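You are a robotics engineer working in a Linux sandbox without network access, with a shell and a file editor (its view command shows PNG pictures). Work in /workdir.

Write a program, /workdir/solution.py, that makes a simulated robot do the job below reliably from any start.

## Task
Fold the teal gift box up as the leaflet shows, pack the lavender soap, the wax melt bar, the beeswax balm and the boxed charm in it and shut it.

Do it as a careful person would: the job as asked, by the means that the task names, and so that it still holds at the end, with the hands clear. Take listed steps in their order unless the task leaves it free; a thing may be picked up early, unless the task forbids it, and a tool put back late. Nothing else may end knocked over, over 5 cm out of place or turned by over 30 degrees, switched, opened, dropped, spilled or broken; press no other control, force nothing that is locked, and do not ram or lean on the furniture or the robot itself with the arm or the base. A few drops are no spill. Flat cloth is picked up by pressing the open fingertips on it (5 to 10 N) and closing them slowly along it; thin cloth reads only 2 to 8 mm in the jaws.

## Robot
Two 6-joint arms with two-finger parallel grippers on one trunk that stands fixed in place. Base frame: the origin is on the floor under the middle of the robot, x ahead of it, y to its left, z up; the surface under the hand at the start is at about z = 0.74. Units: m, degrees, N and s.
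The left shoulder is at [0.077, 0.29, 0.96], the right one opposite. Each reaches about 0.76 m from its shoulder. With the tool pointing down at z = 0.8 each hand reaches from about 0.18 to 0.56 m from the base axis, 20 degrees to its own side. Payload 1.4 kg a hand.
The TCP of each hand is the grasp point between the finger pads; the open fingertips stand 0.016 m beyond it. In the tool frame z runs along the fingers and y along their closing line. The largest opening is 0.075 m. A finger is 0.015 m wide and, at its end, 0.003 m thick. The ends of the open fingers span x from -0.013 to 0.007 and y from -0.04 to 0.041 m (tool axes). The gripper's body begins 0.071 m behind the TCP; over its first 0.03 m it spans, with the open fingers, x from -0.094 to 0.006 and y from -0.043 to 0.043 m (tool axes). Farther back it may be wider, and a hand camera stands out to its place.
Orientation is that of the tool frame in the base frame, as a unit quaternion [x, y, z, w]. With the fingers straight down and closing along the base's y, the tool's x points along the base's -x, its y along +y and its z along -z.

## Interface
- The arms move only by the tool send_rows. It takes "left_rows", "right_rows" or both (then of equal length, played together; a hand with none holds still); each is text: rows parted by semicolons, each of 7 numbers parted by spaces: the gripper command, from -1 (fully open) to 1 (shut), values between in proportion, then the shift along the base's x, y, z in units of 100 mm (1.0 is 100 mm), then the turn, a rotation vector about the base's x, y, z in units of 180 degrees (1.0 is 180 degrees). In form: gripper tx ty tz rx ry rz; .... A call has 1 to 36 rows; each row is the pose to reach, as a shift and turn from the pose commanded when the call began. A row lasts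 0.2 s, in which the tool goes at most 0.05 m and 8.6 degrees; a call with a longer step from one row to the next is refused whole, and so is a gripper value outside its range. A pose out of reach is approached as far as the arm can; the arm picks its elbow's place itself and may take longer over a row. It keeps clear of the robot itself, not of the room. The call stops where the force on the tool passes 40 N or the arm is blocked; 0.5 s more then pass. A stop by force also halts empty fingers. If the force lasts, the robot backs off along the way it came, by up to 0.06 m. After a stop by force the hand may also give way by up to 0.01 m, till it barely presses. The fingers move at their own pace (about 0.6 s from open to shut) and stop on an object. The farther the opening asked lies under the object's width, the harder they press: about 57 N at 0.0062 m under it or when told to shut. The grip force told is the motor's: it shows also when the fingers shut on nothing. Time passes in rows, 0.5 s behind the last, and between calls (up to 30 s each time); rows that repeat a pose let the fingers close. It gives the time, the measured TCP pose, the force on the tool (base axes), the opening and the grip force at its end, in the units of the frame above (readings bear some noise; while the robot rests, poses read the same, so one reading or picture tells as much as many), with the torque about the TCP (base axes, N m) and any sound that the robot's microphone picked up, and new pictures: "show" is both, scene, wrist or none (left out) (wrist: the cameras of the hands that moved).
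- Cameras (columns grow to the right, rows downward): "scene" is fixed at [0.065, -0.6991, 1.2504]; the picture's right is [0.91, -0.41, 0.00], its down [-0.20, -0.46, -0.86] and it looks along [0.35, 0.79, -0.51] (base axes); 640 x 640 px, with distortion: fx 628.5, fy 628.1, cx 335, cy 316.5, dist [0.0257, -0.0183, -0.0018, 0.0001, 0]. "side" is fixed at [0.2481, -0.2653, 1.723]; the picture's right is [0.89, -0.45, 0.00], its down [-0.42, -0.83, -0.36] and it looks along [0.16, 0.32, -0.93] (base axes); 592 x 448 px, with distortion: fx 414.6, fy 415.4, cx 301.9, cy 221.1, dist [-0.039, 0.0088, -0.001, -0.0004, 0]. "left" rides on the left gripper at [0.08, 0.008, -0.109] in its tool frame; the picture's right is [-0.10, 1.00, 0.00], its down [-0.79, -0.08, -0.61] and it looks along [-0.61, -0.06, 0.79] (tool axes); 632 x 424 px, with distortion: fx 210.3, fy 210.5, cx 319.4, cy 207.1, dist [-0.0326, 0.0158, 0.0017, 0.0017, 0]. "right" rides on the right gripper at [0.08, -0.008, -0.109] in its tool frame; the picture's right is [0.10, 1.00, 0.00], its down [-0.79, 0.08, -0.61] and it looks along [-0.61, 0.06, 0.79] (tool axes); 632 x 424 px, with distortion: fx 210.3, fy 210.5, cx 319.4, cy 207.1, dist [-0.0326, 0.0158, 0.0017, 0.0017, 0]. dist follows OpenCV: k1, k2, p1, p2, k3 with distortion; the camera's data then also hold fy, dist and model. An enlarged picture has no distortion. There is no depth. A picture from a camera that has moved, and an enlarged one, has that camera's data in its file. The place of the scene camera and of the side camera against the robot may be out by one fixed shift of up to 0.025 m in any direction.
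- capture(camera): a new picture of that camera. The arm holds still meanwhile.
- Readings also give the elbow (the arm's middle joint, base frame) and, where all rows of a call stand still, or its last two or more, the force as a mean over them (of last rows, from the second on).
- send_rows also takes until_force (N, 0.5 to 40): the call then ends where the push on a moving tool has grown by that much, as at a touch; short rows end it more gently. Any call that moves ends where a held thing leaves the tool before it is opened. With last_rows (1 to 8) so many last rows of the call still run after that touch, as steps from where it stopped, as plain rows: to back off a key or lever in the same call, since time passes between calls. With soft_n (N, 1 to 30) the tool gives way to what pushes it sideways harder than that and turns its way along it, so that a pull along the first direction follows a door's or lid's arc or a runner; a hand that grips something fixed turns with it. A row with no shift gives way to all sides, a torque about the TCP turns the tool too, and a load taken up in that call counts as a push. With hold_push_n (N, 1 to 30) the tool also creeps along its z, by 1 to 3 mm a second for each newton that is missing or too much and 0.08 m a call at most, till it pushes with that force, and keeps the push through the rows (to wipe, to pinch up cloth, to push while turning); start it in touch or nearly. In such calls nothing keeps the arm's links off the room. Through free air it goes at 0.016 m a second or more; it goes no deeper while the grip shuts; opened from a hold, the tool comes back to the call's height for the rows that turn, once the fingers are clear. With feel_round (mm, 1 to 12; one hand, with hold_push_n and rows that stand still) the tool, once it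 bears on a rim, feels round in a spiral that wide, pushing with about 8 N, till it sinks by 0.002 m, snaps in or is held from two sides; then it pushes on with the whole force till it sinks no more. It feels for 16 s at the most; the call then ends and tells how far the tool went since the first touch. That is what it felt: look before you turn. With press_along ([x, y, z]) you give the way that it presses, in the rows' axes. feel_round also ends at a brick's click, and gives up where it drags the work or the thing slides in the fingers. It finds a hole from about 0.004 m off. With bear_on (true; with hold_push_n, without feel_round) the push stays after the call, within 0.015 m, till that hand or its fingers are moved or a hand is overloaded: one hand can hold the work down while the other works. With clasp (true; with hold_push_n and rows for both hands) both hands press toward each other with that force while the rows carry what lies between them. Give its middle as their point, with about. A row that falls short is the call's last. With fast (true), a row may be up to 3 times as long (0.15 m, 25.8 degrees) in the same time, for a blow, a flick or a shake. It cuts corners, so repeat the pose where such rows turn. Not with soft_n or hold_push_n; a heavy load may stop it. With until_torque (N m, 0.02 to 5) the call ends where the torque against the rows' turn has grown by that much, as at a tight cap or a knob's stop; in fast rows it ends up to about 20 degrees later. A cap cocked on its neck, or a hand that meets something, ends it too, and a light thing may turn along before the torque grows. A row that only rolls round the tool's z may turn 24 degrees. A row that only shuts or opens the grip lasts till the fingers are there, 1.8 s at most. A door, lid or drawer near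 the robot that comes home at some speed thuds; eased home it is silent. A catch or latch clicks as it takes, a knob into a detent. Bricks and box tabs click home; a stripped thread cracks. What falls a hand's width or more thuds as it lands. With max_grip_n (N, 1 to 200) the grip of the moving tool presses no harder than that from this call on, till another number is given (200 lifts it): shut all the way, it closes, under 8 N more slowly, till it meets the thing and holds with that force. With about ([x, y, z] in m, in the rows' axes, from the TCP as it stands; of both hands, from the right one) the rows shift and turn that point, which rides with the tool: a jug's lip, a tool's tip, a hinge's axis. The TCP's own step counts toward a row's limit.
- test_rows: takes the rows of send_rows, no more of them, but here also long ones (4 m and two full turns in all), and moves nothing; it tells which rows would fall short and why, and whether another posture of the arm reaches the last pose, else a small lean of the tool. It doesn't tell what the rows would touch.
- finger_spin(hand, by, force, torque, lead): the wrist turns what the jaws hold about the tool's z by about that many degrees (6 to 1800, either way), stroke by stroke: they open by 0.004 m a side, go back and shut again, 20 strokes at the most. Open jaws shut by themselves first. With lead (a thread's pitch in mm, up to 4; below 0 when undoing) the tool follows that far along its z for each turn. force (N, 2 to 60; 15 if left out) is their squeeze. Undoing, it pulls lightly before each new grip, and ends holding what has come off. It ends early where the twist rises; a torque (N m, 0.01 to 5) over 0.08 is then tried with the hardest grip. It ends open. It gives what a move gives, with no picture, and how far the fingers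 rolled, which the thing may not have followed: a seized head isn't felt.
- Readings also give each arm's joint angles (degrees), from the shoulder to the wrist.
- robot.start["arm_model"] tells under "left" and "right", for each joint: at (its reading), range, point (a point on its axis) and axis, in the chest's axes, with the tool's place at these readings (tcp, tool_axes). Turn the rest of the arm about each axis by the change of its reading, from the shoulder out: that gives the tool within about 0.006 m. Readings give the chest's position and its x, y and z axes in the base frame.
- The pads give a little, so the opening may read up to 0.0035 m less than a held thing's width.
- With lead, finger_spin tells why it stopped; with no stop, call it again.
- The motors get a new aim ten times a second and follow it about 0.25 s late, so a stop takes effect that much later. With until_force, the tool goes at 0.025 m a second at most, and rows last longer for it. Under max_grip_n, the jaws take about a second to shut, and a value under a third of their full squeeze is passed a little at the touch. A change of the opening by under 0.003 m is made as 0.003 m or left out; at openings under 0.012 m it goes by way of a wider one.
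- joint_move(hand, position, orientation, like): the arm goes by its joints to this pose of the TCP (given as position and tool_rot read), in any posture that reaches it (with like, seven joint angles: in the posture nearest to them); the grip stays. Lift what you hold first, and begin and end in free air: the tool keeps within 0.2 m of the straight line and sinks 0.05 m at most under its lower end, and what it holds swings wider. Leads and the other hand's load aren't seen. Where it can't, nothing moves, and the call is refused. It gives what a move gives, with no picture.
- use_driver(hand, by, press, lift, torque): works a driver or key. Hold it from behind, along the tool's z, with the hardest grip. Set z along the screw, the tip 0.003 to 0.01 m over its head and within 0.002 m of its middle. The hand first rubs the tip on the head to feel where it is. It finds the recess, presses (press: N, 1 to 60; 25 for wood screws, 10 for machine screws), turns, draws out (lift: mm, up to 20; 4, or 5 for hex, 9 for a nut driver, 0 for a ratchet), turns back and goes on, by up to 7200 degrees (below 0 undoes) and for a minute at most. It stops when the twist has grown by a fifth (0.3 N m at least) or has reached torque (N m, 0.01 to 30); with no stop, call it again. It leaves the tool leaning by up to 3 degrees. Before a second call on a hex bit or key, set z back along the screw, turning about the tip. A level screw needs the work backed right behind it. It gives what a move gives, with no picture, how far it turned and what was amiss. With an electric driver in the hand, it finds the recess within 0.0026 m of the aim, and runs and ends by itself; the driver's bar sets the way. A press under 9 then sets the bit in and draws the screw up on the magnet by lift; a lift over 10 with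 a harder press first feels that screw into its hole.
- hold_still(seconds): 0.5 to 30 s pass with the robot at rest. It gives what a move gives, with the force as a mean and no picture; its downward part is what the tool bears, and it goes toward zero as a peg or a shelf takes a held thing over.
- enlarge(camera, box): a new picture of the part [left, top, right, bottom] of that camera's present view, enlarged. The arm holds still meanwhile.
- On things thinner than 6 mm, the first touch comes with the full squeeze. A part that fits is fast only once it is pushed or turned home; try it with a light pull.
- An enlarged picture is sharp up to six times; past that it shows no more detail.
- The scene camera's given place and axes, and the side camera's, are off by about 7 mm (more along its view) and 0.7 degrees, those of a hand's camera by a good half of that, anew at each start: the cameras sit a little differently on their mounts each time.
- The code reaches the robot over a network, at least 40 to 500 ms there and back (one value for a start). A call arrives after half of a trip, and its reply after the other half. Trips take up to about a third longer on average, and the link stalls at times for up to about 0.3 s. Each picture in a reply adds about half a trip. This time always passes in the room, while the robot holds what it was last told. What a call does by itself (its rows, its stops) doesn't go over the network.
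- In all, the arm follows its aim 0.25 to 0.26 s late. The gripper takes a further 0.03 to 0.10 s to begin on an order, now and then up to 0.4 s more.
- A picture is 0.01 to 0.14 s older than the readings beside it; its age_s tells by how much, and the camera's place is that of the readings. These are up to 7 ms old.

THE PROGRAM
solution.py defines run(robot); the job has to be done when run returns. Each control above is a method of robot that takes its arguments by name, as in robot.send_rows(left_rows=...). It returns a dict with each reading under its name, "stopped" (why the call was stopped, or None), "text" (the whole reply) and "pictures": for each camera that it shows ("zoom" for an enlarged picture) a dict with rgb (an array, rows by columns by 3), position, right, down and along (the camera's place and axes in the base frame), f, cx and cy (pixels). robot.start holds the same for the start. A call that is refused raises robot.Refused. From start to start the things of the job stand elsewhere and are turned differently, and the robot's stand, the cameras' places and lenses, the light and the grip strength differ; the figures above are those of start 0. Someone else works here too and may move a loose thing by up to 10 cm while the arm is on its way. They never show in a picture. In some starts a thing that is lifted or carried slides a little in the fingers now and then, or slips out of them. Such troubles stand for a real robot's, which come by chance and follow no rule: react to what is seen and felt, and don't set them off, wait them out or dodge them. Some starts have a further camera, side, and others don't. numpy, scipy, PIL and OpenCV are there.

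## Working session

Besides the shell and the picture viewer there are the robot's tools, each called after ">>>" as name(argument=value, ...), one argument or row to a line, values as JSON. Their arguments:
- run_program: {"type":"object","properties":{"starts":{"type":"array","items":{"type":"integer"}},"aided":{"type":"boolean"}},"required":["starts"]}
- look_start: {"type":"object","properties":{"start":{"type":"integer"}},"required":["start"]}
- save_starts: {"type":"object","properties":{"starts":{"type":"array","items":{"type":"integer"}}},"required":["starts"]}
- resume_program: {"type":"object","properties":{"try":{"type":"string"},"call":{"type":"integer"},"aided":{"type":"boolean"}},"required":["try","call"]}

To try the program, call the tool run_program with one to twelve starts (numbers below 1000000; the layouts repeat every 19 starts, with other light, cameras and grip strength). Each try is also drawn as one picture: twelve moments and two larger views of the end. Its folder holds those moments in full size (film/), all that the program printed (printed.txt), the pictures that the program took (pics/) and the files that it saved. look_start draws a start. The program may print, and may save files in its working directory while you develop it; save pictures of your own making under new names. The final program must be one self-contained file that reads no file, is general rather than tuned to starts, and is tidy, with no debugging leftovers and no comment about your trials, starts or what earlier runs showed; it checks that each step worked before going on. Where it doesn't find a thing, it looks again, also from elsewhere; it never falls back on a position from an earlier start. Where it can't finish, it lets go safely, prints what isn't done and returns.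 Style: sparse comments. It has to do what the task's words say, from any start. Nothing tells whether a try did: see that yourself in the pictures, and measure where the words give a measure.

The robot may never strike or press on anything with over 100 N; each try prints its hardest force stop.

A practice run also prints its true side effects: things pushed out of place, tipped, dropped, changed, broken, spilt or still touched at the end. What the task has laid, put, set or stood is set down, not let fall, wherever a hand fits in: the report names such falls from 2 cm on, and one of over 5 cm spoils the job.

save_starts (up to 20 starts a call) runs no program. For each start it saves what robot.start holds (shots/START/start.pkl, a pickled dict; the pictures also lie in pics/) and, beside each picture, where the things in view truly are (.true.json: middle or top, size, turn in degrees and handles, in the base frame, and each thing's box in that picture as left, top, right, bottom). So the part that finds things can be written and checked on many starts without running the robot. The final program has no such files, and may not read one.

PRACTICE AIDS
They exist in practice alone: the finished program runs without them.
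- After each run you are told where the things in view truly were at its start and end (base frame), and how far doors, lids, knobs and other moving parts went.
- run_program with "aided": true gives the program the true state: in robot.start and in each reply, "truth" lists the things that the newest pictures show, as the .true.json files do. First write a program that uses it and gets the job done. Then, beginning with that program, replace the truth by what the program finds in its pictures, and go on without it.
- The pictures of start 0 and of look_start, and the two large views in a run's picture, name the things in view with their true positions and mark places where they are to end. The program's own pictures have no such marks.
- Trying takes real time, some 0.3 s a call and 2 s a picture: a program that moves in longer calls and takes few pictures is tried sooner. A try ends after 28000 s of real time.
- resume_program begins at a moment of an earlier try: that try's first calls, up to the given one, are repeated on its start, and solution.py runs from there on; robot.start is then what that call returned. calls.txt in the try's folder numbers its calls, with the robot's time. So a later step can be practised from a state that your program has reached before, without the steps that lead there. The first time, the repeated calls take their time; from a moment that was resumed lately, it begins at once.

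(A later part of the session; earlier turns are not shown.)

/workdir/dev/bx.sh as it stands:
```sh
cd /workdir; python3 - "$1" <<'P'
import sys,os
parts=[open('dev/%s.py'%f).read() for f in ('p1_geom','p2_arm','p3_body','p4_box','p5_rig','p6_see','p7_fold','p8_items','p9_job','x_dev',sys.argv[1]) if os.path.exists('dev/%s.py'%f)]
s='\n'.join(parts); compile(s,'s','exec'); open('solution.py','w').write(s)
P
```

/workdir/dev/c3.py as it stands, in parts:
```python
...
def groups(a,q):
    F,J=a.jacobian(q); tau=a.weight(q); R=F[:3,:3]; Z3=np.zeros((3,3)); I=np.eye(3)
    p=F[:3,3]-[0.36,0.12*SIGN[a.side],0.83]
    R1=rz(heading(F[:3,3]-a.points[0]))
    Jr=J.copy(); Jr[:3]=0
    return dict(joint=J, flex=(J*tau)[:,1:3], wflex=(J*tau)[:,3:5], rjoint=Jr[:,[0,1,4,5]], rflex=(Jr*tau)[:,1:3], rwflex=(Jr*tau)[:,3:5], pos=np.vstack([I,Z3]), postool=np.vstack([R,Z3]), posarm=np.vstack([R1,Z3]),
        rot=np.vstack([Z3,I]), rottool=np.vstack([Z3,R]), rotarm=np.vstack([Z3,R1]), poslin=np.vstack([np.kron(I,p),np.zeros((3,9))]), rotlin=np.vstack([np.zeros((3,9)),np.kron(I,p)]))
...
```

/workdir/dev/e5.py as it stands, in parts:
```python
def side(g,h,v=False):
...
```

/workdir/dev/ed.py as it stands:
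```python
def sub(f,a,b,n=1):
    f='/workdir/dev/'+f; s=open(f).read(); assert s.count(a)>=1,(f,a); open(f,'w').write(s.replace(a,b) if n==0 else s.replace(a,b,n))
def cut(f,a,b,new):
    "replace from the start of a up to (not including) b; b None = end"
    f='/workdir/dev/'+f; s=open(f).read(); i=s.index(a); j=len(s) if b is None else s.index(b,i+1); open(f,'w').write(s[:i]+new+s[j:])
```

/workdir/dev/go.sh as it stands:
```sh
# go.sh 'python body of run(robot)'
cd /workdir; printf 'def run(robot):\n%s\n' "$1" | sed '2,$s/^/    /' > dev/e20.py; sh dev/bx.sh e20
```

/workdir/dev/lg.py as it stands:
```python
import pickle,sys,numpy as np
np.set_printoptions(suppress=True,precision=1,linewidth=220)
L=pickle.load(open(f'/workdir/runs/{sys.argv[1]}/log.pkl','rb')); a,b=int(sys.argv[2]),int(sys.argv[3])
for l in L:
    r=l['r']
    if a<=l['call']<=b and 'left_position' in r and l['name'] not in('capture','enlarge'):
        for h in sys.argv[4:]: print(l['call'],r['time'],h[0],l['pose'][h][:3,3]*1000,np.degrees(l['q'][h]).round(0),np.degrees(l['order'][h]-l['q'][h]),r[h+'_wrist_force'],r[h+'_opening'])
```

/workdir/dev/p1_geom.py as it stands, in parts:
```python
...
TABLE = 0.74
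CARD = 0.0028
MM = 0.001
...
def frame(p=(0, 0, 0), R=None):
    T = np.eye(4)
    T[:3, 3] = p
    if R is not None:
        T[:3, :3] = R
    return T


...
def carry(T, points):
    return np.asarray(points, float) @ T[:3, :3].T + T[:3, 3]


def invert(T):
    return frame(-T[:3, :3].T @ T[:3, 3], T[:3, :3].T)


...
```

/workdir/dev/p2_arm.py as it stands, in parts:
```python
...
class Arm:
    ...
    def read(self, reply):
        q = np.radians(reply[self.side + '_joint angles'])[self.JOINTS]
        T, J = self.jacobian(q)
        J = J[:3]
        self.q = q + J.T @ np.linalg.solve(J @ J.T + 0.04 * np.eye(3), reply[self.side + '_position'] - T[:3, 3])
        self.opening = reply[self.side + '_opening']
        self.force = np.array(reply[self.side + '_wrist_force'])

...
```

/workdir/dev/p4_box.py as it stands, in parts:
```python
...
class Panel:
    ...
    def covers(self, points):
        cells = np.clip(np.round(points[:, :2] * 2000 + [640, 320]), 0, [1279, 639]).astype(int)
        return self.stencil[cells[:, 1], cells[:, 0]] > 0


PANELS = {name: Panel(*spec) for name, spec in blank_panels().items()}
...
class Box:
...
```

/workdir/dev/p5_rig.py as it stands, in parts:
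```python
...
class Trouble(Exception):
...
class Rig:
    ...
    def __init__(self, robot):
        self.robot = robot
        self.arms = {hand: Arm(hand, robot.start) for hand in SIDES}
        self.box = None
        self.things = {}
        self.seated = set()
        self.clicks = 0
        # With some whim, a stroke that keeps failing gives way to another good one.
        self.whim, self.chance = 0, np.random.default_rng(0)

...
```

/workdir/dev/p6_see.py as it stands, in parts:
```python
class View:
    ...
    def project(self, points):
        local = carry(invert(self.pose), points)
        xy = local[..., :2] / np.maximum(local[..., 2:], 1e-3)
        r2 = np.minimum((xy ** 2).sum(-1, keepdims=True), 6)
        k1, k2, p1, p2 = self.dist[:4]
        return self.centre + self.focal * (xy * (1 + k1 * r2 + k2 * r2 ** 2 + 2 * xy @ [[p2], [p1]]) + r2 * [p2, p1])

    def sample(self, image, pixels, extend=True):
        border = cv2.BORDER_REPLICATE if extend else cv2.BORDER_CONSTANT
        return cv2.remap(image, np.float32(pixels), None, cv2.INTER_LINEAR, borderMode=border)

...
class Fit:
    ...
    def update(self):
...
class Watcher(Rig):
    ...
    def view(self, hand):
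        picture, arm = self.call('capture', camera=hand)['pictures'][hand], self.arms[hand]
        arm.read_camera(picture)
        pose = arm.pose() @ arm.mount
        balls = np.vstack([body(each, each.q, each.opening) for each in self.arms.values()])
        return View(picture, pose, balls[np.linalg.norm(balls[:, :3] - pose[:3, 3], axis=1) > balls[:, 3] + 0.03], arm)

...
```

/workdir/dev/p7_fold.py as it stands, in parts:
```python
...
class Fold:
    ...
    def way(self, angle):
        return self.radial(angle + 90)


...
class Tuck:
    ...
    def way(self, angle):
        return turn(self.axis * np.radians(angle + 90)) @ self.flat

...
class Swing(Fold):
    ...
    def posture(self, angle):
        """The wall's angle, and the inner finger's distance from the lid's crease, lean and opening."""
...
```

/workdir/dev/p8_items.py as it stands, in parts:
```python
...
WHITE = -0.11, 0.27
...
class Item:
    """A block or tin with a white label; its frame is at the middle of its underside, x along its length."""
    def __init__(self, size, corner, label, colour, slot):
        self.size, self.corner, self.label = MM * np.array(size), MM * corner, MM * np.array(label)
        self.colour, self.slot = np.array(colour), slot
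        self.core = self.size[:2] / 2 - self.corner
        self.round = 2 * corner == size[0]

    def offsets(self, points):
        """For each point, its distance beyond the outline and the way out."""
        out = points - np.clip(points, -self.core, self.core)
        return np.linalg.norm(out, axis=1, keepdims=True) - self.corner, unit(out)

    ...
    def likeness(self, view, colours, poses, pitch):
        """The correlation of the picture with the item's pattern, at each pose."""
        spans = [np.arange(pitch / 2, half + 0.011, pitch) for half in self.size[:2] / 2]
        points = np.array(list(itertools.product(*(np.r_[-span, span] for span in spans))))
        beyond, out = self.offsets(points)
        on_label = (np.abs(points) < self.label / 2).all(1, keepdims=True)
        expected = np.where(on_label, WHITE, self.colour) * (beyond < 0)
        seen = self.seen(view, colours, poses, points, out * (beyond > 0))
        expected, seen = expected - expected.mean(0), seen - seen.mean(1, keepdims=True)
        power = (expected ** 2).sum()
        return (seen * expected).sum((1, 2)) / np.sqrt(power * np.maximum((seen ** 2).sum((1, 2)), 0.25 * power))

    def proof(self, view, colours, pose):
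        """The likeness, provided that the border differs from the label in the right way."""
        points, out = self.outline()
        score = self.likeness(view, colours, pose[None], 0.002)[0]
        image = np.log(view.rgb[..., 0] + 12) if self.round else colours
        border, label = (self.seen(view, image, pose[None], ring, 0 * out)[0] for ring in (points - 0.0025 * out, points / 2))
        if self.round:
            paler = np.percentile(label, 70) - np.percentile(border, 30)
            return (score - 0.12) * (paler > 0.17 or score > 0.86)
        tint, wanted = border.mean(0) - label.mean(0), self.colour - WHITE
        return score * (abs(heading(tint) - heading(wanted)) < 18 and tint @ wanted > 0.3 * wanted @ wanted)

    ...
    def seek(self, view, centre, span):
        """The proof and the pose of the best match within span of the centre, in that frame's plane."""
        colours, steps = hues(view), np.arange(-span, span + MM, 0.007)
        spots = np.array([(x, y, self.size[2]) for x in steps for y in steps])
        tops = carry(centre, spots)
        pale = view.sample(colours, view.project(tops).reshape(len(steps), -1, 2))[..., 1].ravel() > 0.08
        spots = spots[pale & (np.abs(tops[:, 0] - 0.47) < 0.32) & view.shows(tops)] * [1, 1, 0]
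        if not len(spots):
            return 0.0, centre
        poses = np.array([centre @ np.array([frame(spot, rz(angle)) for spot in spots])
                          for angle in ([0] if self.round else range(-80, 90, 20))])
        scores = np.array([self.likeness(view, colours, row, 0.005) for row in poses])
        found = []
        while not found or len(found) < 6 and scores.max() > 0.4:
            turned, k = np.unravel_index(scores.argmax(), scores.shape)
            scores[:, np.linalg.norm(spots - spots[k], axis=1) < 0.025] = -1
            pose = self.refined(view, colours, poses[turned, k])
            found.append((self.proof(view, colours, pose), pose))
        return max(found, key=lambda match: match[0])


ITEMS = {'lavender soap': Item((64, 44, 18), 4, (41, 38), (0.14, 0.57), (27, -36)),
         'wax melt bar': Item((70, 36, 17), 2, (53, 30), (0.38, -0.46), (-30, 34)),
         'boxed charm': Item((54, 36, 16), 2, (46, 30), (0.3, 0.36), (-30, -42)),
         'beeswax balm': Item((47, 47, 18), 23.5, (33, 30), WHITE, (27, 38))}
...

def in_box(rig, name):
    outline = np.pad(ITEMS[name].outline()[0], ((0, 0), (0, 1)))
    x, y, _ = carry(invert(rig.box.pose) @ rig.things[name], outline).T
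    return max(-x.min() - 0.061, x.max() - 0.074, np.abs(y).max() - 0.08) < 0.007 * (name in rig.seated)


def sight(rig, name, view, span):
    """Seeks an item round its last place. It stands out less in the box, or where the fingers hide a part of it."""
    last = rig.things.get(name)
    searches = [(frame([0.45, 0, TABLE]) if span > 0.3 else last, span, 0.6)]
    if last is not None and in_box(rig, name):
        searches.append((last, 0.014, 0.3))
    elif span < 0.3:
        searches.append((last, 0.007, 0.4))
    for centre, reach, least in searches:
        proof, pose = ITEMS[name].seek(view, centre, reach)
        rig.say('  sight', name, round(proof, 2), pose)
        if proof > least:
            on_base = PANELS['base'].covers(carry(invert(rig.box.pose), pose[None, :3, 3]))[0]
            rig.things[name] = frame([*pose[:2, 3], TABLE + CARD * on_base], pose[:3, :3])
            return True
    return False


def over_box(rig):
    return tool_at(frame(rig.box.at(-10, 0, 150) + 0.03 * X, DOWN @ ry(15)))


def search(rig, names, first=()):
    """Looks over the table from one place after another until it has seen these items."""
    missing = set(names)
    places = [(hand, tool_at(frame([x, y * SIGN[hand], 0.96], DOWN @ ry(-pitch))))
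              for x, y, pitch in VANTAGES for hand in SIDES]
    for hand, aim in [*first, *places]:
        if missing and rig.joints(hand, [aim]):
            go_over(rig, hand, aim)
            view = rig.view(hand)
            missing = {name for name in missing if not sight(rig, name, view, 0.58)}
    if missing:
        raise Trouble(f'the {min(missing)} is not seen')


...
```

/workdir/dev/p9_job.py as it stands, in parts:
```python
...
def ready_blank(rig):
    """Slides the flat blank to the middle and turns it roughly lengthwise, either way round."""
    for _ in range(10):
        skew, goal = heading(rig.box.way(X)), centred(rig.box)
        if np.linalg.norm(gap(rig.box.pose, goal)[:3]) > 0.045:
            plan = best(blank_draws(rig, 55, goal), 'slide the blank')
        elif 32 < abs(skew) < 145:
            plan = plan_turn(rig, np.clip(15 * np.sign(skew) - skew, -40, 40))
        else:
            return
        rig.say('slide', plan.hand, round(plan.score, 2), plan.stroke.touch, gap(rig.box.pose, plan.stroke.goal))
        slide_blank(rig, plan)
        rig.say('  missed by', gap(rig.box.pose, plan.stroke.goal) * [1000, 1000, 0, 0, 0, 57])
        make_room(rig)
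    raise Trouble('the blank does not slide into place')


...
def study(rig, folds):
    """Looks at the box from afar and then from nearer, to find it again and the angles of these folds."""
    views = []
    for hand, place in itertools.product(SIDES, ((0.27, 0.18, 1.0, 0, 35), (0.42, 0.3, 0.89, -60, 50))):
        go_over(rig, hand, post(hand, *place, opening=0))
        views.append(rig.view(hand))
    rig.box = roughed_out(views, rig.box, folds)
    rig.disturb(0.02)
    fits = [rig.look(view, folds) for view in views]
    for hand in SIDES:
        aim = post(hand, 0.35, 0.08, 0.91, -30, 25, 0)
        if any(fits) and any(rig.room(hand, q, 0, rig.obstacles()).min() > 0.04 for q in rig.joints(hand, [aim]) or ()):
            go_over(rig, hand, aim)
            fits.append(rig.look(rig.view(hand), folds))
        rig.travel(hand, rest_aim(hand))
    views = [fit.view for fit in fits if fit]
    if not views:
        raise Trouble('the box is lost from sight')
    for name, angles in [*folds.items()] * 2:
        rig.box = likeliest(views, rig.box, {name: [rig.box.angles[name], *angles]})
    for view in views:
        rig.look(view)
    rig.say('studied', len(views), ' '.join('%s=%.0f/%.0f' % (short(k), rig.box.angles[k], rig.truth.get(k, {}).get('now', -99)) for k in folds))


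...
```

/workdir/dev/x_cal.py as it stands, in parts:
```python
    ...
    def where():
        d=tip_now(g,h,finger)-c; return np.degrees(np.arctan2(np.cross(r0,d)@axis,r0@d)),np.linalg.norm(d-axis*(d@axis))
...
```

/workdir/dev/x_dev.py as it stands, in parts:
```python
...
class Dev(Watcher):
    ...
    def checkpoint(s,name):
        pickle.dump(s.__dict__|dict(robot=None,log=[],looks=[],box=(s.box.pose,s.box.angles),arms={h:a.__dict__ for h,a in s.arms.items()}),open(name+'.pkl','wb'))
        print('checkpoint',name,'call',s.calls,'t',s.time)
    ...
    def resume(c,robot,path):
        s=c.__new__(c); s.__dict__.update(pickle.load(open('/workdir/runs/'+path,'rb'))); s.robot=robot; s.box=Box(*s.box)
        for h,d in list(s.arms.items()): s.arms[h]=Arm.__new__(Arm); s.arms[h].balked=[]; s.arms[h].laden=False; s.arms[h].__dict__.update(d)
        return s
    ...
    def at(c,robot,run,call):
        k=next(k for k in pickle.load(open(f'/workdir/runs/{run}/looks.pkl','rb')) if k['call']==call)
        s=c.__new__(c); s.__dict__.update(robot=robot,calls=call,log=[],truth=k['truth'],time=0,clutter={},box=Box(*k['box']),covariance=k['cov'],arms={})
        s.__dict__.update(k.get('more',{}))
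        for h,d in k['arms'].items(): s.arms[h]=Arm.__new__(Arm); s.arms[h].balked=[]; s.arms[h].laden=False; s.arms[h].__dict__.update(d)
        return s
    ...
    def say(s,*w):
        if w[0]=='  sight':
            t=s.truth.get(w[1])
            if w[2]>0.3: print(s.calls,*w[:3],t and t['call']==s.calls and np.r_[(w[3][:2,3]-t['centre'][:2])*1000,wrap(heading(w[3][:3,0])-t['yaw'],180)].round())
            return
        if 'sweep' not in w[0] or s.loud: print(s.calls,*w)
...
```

```bash
cd /workdir/dev; python3 - <<'E'
exec(open('ed.py').read())
f='p8_items.py'
sub(f,'''    def offsets(self, points):''','''    def postures(self):
        """The item as it should lie, and as it may after a fall: upside down, or on a long side."""
        return [self] + [Item(self.size[order] / MM, corner, (0, 0), self.colour, self.slot)
                         for order, corner in (([0, 1, 2], self.corner / MM), ([0, 2, 1], 2))]

    def offsets(self, points):''')
sub(f,'''        self.round = 2 * corner == size[0]
''','''        self.round = self.core[0] < MM
        self.middle = np.array(WHITE if any(label) else colour)
''')
sub(f,'''np.where(on_label, WHITE, self.colour)''','''np.where(on_label, self.middle, self.colour)''')
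sub(f,'''"""The likeness, provided that the border differs from the label in the right way."""''','''"""The likeness, provided that the border differs in the right way from the label, or else from the table."""''')
sub(f,'''        tint, wanted = border.mean(0) - label.mean(0), self.colour - WHITE
''','''        tint, wanted = border.mean(0) - label.mean(0) * self.label.any(), self.colour - self.middle * self.label.any()
''')
sub(f,'''        pale = view.sample(colours, view.project(tops).reshape(len(steps), -1, 2))[..., 1].ravel() > 0.08
        spots = spots[pale & ''','''        blue = view.sample(colours, view.project(tops).reshape(len(steps), -1, 2))[..., 1].ravel()
        spots = spots[(blue * np.sign(self.middle[1]) > 0.08) & ''')
s=open(f).read()
head,tail=s[:s.index('def in_box')],s[s.index('def in_box'):]
tail=tail.replace('ITEMS[name]','rig.items[name]')
open(f,'w').write(head+tail)
sub(f,'''        if proof > least:
            on_base = PANELS['base'].covers(carry(invert(rig.box.pose), pose[None, :3, 3]))[0]
            rig.things[name] = frame([*pose[:2, 3], TABLE + CARD * on_base], pose[:3, :3])
            return True
    return False
''','''        if proof > least:
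            note_place(rig, name, pose)
            return True
    return False


def sight_fallen(rig, name, views):
    """Seeks an item round its last place in any posture."""
    matches = [(*item.seek(view, rig.things[name], 0.16), item) for item in ITEMS[name].postures() for view in views]
    proof, pose, item = max(matches, key=lambda match: match[0])
    rig.say('  fallen', name, [round(match[0], 2) for match in matches], item.size, pose[:3, 3])
    if proof > 0.7:
        rig.items[name] = item
        note_place(rig, name, pose)
    return proof > 0.7
''')
sub(f,'''def sight(rig, name, view, span):''','''def note_place(rig, name, pose):
    on_base = PANELS['base'].covers(carry(invert(rig.box.pose), pose[None, :3, 3]))[0]
    rig.things[name] = frame([*pose[:2, 3], TABLE + CARD * on_base], pose[:3, :3])


def sight(rig, name, view, span):''')
sub(f,'''    missing = set(names)
''','''    missing, views = set(names), []
''')
sub(f,'''            view = rig.view(hand)
            missing = {name for name in missing if not sight(rig, name, view, 0.58)}
    if missing:
        raise Trouble(f'the {min(missing)} is not seen')
''','''            views.append(rig.view(hand))
            missing = {name for name in missing if not sight(rig, name, views[-1], 0.58)}
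    for name in missing:
        if not (name in rig.things and sight_fallen(rig, name, views)):
            raise Trouble(f'the {name} is not seen')
''')
sub('p5_rig.py','''        self.things = {}
''','''        self.items, self.things = dict(ITEMS), {}
''')
sub('x_dev.py',"dict(robot=None,log=[],looks=[],","dict(robot=None,log=[],looks=[],items=None,")
sub('x_dev.py',"s.robot=robot; s.box=Box(*s.box)","s.robot=robot; s.box=Box(*s.box); s.items=dict(ITEMS)")
sub('x_dev.py',"        s.__dict__.update(k.get('more',{}))","        s.__dict__.update(k.get('more',{})); s.items=dict(ITEMS); s.seated=set()")
E
sh go.sh "g=rejoin(robot,'088_start81/survey.pkl',106)
g.things['boxed charm']=frame([0.32,-0.25,TABLE])
run_steps(g,1)"; grep -n "ITEMS\[" p*.py
```

```text
p8_items.py:140:    matches = [(*item.seek(view, rig.things[name], 0.16), item) for item in ITEMS[name].postures() for view in views]
```

>>> resume_program(
  try="088_start81",
  call=130,
  aided=true,
)

```text
start 81: the program ran to its end; ended at 1964 s after 849 calls; force stops 0; side effects: none; picture: runs/089_start81/film.png
truly, at the start (base frame, m): teal gift box middle [0.455, 0.135, 0.741], turned 160.0 degrees; lavender soap middle [0.278, 0.155, 0.749], turned 156.0 degrees; teal gift box inside top [0.454, 0.134, 0.743], turned 160.0 degrees; wax melt bar middle [0.326, 0.434, 0.748], turned -28.0 degrees; beeswax balm middle [0.262, -0.348, 0.749], turned -55.0 degrees; boxed charm middle [0.308, -0.193, 0.748], turned 180.0 degrees; teal gift box right side middle [0.347, 0.174, 0.741], turned to 0.0 degrees (shut 90.0, open 0.0); teal gift box right front ear middle [0.382, 0.27, 0.741], turned to -0.0 degrees (shut 90.0, open 0.0); teal gift box right back ear middle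 [0.314, 0.081, 0.741], turned to 0.0 degrees (shut 90.0, open 0.0); teal gift box front wall middle [0.489, 0.229, 0.741], turned to -0.0 degrees (shut 90.0, open 0.0); teal gift box back wall middle [0.421, 0.042, 0.741], turned to -0.0 degrees (shut 90.0, open 0.0); teal gift box wall top middle [0.497, 0.253, 0.741], turned to -0.0 degrees (shut 90.0, open 0.0); teal gift box right lid wing middle [0.29, -0.014, 0.741], turned to 0.0 degrees (shut 90.0, open 0.0); teal gift box inner wall middle [0.506, 0.277, 0.741], turned to 0.0 degrees (shut 90.0, open 0.0); teal gift box lid flap middle [0.358, -0.131, 0.741], turned to 0.0 degrees (shut 90.0, open 0.0); teal gift box lid middle [0.389, -0.046, 0.741], turned to 0.0 degrees (shut 90.0, open 0.0)
truly, at the end (base frame, m): teal gift box middle [0.384, 0.026, 0.741], turned 178.0 degrees; teal gift box wall top middle [0.386, 0.1, 0.787], turned to 83.4 degrees (shut 90.0, open 0.0); teal gift box right front ear middle [0.323, 0.102, 0.764], turned to 89.6 degrees (shut 90.0, open 0.0); teal gift box front wall middle [0.386, 0.103, 0.764], turned to 89.4 degrees (shut 90.0, open 0.0); teal gift box inner wall middle [0.386, 0.096, 0.765], turned to 95.7 degrees (shut 90.0, open 0.0); teal gift box lid flap middle [0.386, 0.091, 0.769], turned to 86.9 degrees (shut 90.0, open 0.0); teal gift box back wall middle [0.381, -0.052, 0.764], turned to 87.2 degrees (shut 90.0, open 0.0); teal gift box right side middle [0.292, 0.029, 0.764], turned to 90.2 degrees (shut 90.0, open 0.0); teal gift box right lid wing middle [0.299, 0.025, 0.77], turned to 99.2 degrees (shut 90.0, open 0.0); teal gift box lid middle [0.383, 0.019, 0.787], turned to 92.6 degrees (shut 90.0, open 0.0); teal gift box left side middle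 [0.475, 0.023, 0.764], turned to 90.2 degrees (shut 90.0, open 0.0)
truly, parts that move: teal gift box right side turns from 90 (shut) to 0 (open) degrees: 0 at the start, 0 to 159 on the way, 90.2 at the end; teal gift box right front ear turns from 90 (shut) to 0 (open) degrees: -0 at the start, -73.1 to 142 on the way, 89.6 at the end; teal gift box right back ear turns from 90 (shut) to 0 (open) degrees: 0 at the start, -73.1 to 164.5 on the way, 89.4 at the end; teal gift box front wall turns from 90 (shut) to 0 (open) degrees: -0 at the start, -0 to 90.6 on the way, 89.4 at the end; teal gift box back wall turns from 90 (shut) to 0 (open) degrees: -0 at the start, -1.2 to 90.6 on the way, 87.2 at the end; teal gift box wall top turns from 90 (shut) to 0 (open) degrees: -0 at the start, -0 to 97.6 on the way, 83.4 at the end; teal gift box right lid wing turns from 90 (shut) to 0 (open) degrees: 0 at the start, 0 to 171.6 on the way, 99.2 at the end; teal gift box inner wall turns from 90 (shut) to 0 (open) degrees: 0 at the start, 0 to 105.7 on the way, 95.7 at the end
```

```bash
cd /workdir; grep -E "fallen|shift|Mishap|gripped|held|checkpoint|charm| end " runs/089_start81/out.txt | cut -c1-420
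```

```text
121   sight boxed charm 0.55 [ 284. -201.  -49.]
145   fallen boxed charm [np.float64(0.0), np.float64(0.0), np.float64(0.0), np.float64(0.0), 0.0, np.float64(0.0), np.float64(0.0), np.float64(0.0), 0.0, np.float64(0.0), np.float64(0.0), 0.0, np.float64(0.0), 0.0, 0.0, 0.0, 0.0, np.float64(0.0), np.float64(0.0), np.float64(0.64), np.float64(0.0), np.float64(0.0), 0.0, np.float64(0.0), np.float64(0.0), np.float64(0.0), 0.0, np.float64(0.0), np.float64(0.75), 0.0, np
145 shift boxed charm right Carry 0.71 [ 0.38 -0.47  0.74]
148   sight boxed charm 0.86 [-1.  2. -0.]
153   gripped 0.0156
156   held 0.86 4
163   sight boxed charm 0.92 [-1.  1.  0.]
163 shift beeswax balm right Carry 0.54 [ 0.53 -0.52  0.74]
170   gripped 0.0464
173   held 0.72 -1
checkpoint clear_table call 180 t 355.3
Mishap: the blank does not slide into place
Mishap: the right side has not stayed folded
checkpoint fold_sides call 468 t 948.6
checkpoint fold_ears call 546 t 1119.0
checkpoint fold_wings call 640 t 1311.0
checkpoint fold_front call 697 t 1426.9
checkpoint fold_flap call 738 t 1504.8
checkpoint raise_back call 757 t 1554.9
757 shift lavender soap right Carry 0.99 [ 0.34 -0.01  0.74]
765   gripped 0.0437
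768   held 0.79 3
775 shift wax melt bar left Carry 0.96 [0.42 0.04 0.74]
783   gripped 0.0357
786   held 0.76 3
793 shift boxed charm right Carry 0.99 [0.34 0.05 0.74]
797   sight boxed charm 0.94 [ 2. -1.  0.]
802   gripped 0.0156
805   held 0.84 -5
811   sight boxed charm 0.73 [ 5.  5. -4.]
811 shift beeswax balm right Carry 0.99 [ 0.42 -0.01  0.74]
818   gripped 0.0464
821   held 0.42 -1
830   sight boxed charm 0.61 [-1. 11. -5.]
checkpoint pack call 832 t 1690.6
Mishap: the lid does not go down
checkpoint shut_lid call 953 t 1933.1
955 end [0.384, 0.026, 0.741] 178.0 0 fwl=89 wtp=83 iwl=95 bwl=87 ld=92 lfp=86 lse=90 rse=90 rfer=89 rber=89 rlwg=99
```

```bash
cd /workdir; sed -n '/checkpoint clear_table/,/checkpoint fold_sides/p' runs/089_start81/out.txt | grep -v -E " look [lr] [0-9]+/[0-9]+  $" | cut -c1-140 | head -150
```

```text
checkpoint clear_table call 180 t 355.3
180 slide left 0.96 [0.06 0.   0.  ] [-0.05 -0.14  0.    0.    0.    0.  ]
183  look l 153/157 [0 4 0] 
190  look l 151/154 [-3  4  0] 
190   missed by [-18.87 -45.48   0.     0.     0.    -1.8 ]
190 slide right 1.0 [0.06 0.   0.  ] [-0.02 -0.05  0.    0.    0.    0.  ]
194  look r 210/227 [0 4 0] 
201  look r 208/225 [1 2 0] 
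201   missed by [ -5.18 -13.31   0.     0.     0.     0.92]
201 slide right 1.0 [0.23 0.   0.  ] [0.03 0.   0.   0.   0.   0.7 ]
203  look r 242/245 [2 5 0] 
210  look r 202/206 [1 7 0] 
210   missed by [-39.66  -8.85   0.     0.     0.    19.15]
210 slide right 1.0 [0.06 0.   0.  ] [-0.11 -0.02  0.    0.    0.    0.  ]
212  look r 175/190 [-1  5  0] 
219  look r 178/204 [-2  4  0] 
219   missed by [-36.92  -9.48   0.     0.     0.     2.45]
219 slide left 1.0 [-0.11  0.    0.  ] [-0.11 -0.04  0.    0.    0.    0.7 ]
223  look l 216/219 [-1  3  0] 
230  look l 181/193 [-2  1  0] 
230   missed by [ 4.32  4.27  0.    0.    0.   23.33]
230 slide right 1.0 [0.06 0.   0.  ] [0.07 0.03 0.   0.   0.   0.  ]
234  look r 179/186 [-2  4  0] 
240  look r 168/173 [1 2 0] 
240   missed by [13.39  2.3   0.    0.    0.   -1.25]
240 slide right 0.75 [0.23 0.   0.  ] [0.03 0.02 0.   0.   0.   0.7 ]
242  look r 98/101 [1 3 0] 
249  look r 95/97 [1 7 0] 
249   missed by [-18.61 -26.63   0.     0.     0.    18.76]
249 slide right 1.0 [0.06 0.   0.  ] [-0.03 -0.04  0.    0.    0.    0.  ]
251  look r 154/156 [1 4 0] 
258  look r 153/155 [1 2 0] 
258   missed by [ -6.75 -13.96   0.     0.     0.     1.24]
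258 slide right 0.49 [0.23 0.   0.  ] [0.02 0.03 0.   0.   0.   0.66]
260  look r 87/89 [1 3 0] 
267  look r 89/90 [-1  8  0] 
267   missed by [-1.51 -0.63  0.    0.    0.   26.23]
267 slide right 1.0 [0.06 0.   0.  ] [-0.03 -0.04  0.    0.    0.    0.  ]
269  look r 156/159 [-2  4  0] 
276  look r 154/157 [0 3 0] 
276   missed by [ -4.48 -10.57   0.     0.     0.     1.06]
Mishap: the blank does not slide into place
277 mishap [0.379, 0.008, 0.742] -132.0 0 
296  look l 257/260 [ 2  4 -1] lse=-0/0 lfer=0/0 lber=-1 rse=1 rfer=0 rber=0/0
296  look l 309/319 [ 3  5 -1] lse=-0/0 lfer=0/0 lber=-1 rse=-0 rfer=0 rber=-0/0
296  look r 270/273 [5 6 0] lse=-0/0 lfer=-0/0 lber=-1 rse=-0 rfer=0 rber=0/0
296  look r 319/324 [4 5 0] lse=0/0 lfer=-1/0 lber=0 rse=-1 rfer=1 rber=0/0
298  look l 211/213 [4 5 0] lse=0/0 lfer=1/0 lber=-0 rse=3/0 rfer=1/0 rber=-1/0
301  look r 277/290 [4 6 0] lse=0 lfer=-1/0 lber=-0 rse=-1/0 rfer=0/0 rber=0/0
302 studied 6 lse=0/0 rse=-0/0 lfer=-0/0 rfer=0/0 lber=0/0 rber=0/0
302 slide right 1.0 [-0.11  0.    0.  ] [-0.04 -0.07  0.    0.    0.    0.48]
307  look r 136/151 [0 6 0] 
314  look r 123/144 [-1  8  1] 
314   missed by [ 2.77 -6.79  0.    0.    0.   16.36]
314 slide right 0.91 [0.06 0.   0.  ] [0.03 0.05 0.   0.   0.   0.  ]
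316  look r 155/158 [1 4 0] 
323  look r 163/171 [-2  5  0] 
323   missed by [ 7.02 12.32  0.    0.    0.   -0.31]
pry right side right 0.96 (0, -1, -5) pin 0.76 22 [-45.  55.] [-0.14 -0.4  -0.91]
327  look l 188/195 [ 1  6 -1] 
331  look r 161/181 [0 6 0] 
339   rolled 0.0532 [ -7.2 -11.6  29.1]
340   rolled 0.0 [-5.2 -6.9 23.1]
342  look r 177/181 [-2  4  0] rse=4/2
Mishap: the right side has not stayed folded
343 mishap [0.37, -0.017, 0.741] -121.0 0 rse=1
363  look l 250/252 [ 2  4 -1] lse=0/0 lfer=-0/0 lber=-1/0 rse=4/2 rfer=0 rber=-0/0
363  look l 310/313 [3 5 0] lse=-0/0 lfer=0/0 lber=2/0 rse=1/2 rfer=0 rber=-0/0
363  look r 254/256 [4 6 0] lse=0/0 lfer=0/0 lber=-1/0 rse=0/2 rfer=0 rber=1/0
363  look r 320/324 [4 5 0] lse=0/0 lfer=-0/0 lber=-0/0 rse=1/2 rfer=0 rber=0/0
365  look l 210/215 [4 5 0] lse=1/0 lfer=-0/0 lber=-1/0 rse=3 rfer=1/0 rber=-1/0
368  look r 253/257 [4 5 0] lse=0/0 lfer=-0/0 lber=-0 rse=0/2 rfer=0/0 rber=1/0
369 studied 6 lse=0/0 rse=1/2 lfer=0/0 rfer=0/0 lber=-0/0 rber=0/0
pry left side left 0.97 (0, 1, 15) pin 0.77 22 [105. -65.] [-0.09  0.26 -0.96]
372  look r 214/223 [0 7 0] 
376  look l 193/195 [2 5 0] 
384   rolled 0.054 [ 4.  12.2 25.9]
385   rolled 0.0509 [ 3.8  9.9 27. ]
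389  look l 165/177 [0 4 0] lse=14/13
left side left 0.91 (-0.02, 1, 15) pin 0.86 22 [  0. -25.] [ 0.12  0.13 -0.98]
393  look r 186/191 [-1  5  0] 
398  look l 153/170 [ 1  5 -1] 
414  look l 227/235 [3 7 0] lse=94/96
414 haul right left side 0.9
417  look r 128/139 [-1  4  0] 
419   grip 0.0023
423  look r 135/145 [0 6 0] 
pry right side right 0.99 (0, -1, 8) pin 0.55 21 [105.  65.] [ 0.23 -0.49 -0.84]
427  look l 212/216 [ 2  7 -1] 
431  look r 202/211 [2 6 0] 
439   rolled 0.0509 [ -0.4 -12.8  26.3]
440   rolled 0.0429 [ -0.2 -12.2  25.5]
444  look r 154/156 [0 5 0] rse=14/13
right side right 0.93 (0, -1, 22) pin 0.83 22 [ 0. 45.] [ 0.03 -0.17 -0.98]
448  look l 298/306 [0 6 0] 
453  look r 189/194 [2 6 0] 
468  look r 190/197 [2 3 0] rse=84/85
checkpoint fold_sides call 468 t 948.6
```

```bash
cd /workdir; cat > /tmp/t5.py <<'E'
import glob,re,numpy as np
for f in sorted(glob.glob('/workdir/runs/08[2689]_start*/out.txt')):
    s=open(f).read(); out=[]
    for m in re.finditer(r'slide \w+ \S+ \[(.*?)\] \[(.*?)\]\n(?:.* look .*\n)+\d+   missed by \[(.*?)\]',s):
        t,g,e=(np.array(x.split(),float) for x in m.groups())
        out.append('t%.0f'%(100-100*(e[:2]@g[:2])/1000/(g[:2]@g[:2])) if abs(g[5])<0.01 else 'r%.0f'%(100-100*e[5]/57/g[5]))
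    if out: print(f[14:-8],' '.join(out))
E
python3 /tmp/t5.py; python3 dev/lg.py 089_start81 184 189 left;  python3 dev/lg.py 089_start81 204 209 right
```

```text
082_start30 t78
082_start57 t74
082_start58 t66
082_start59 t73
082_start61 t80
082_start62 t71 r46 t68 r51 t77 r58 t82 r47 t70
082_start64 t84
082_start65 t78
086_start60 t81
086_start66 t78
086_start67 r44 t74
086_start68 t67
086_start69 t67
086_start70 t54
086_start71 t84
086_start72 t83
086_start73 t88
086_start74 t71
086_start75 t83
088_start76 t65
088_start77 t70
088_start78 t84
088_start79 t69 t78
088_start80 t75 t77
088_start83 t77
088_start87 t69
088_start89 t68
089_start81 t67 t73 r52 t66 r42 t83 r53 t70 r30 t78 r40 t76
184 364.7 l [425.3  95.3 763.2] [ 36.  42. 102.  28.  93. -84.] [ 0.4  1.   0.1 -1.7  0.5  0.7] [0.7, 0.3, 0.3] 0.0
185 366.0 l [430.   90.9 764.4] [ 36.  42. 102.  26.  93. -84.] [ 0.4 -1.2 -1.2 -0.5  0.4  0.3] [0.4, 0.9, -1.6] 0.0
186 367.3 l [432.6  88.8 768. ] [ 36.  42. 102.  26.  93. -84.] [ 0.5 -1.2 -1.4  0.9 -0.5 -0.3] [0.0, 0.0, -0.9] 0.0
187 368.8 l [429.8  89.8 757.7] [ 36.  43. 102.  25.  93. -84.] [ 0.2  2.8  1.1  0.5 -2.  -0.1] [-0.2, 1.0, 8.4] 0.0
188 373.1 l [389.2 -57.1 760.9] [ 54.  56.  77.  37.  97. -67.] [ 0.   1.2 -0.5  1.7  0.7  0.7] [-1.6, 2.6, 2.0] 0.0
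189 374.5 l [388.1 -53.2 810.4] [ 53.  51.  74.  46.  98. -67.] [ 0.2 -1.2 -0.2  0.6  0.6  0.3] [0.5, 1.0, -1.1] 0.0
204 404.7 r [ 333.8 -201.4  768.5] [ 20.  30. 119.  30.  91.   4.] [-0.1  1.4 -0.1 -1.3  0.2 -0.1] [-0.9, -0.8, 0.8] 0.0
205 406.0 r [ 339.5 -201.8  766.6] [ 20.  31. 118.  29.  92.   4.] [-0.4  1.2 -1.1 -0.8  0.5 -0.6] [-2.9, -0.7, 1.1] 0.0
206 407.3 r [ 340.2 -202.6  767.7] [ 19.  31. 118.  29.  92.   4.] [-0.4 -0.9 -1.5  0.6  0.5 -0.6] [0.2, 0.8, -1.9] 0.0
207 408.7 r [ 338.4 -202.5  758.5] [ 20.  32. 119.  27.  92.   4.] [-0.4  2.4  0.5 -1.6  0.4 -0.5] [0.1, -0.3, 9.2] 0.0
208 413.8 r [ 534.5 -200.   758.7] [ 16.  66.  53.  58.  92. -40.] [-0.4  1.3 -1.1  1.4  0.  -0.3] [-5.8, -1.6, 1.0] 0.0
209 415.3 r [ 532.6 -201.   809.2] [ 16.  62.  49.  67.  92. -40.] [-0.4 -0.8 -1.4  1.1  0.1 -0.3] [0.4, 0.3, -1.7] 0.0
```

```bash
cd /workdir/dev; python3 - <<'E'
exec(open('ed.py').read())
sub('p9_job.py','''    for _ in range(10):
        skew, goal''','''    for _ in range(16):
        skew, goal''')
sub('p8_items.py',"rig.say('  fallen', name, [round(match[0], 2) for match in matches], item.size, pose[:3, 3])","rig.say('  fallen', name, round(proof, 2), item.size, pose[:3, 3])")
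E
sh bx.sh e16; mkdir -p bak7; cp p*.py x_dev.py bak7/; python3 fake.py 10 2 2>&1 | tail -12 | cut -c1-150
```

```text
524 shut left 0.8310078374350288 ('front wall', 108, 0, 1, -5) ('back wall', 180, 0, -1, 29)
Mishap: the flap does not pass the wall
567 shut left 0.9311054048927606 ('front wall', 108, 0, 1, 22) ('back wall', 180, 0, -1, 15)
Mishap: the flap does not pass the wall
610 shut left 0.9697724999956381 ('front wall', 108, 0, 1, 15) ('back wall', 180, 0, -1, -5)
Mishap: the flap does not pass the wall
653 shut left 0.9058175802556835 ('front wall', 108, 0, 1, 35) ('back wall', 180, 0, -1, 29)
Mishap: the flap does not pass the wall
696 shut left 0.912441809514025 ('front wall', 108, 0, 1, 8) ('back wall', 180, 0, -1, 35)
Mishap: the flap does not pass the wall
GAVE UP shut_lid
time 1301.8000000000036 735 46
```

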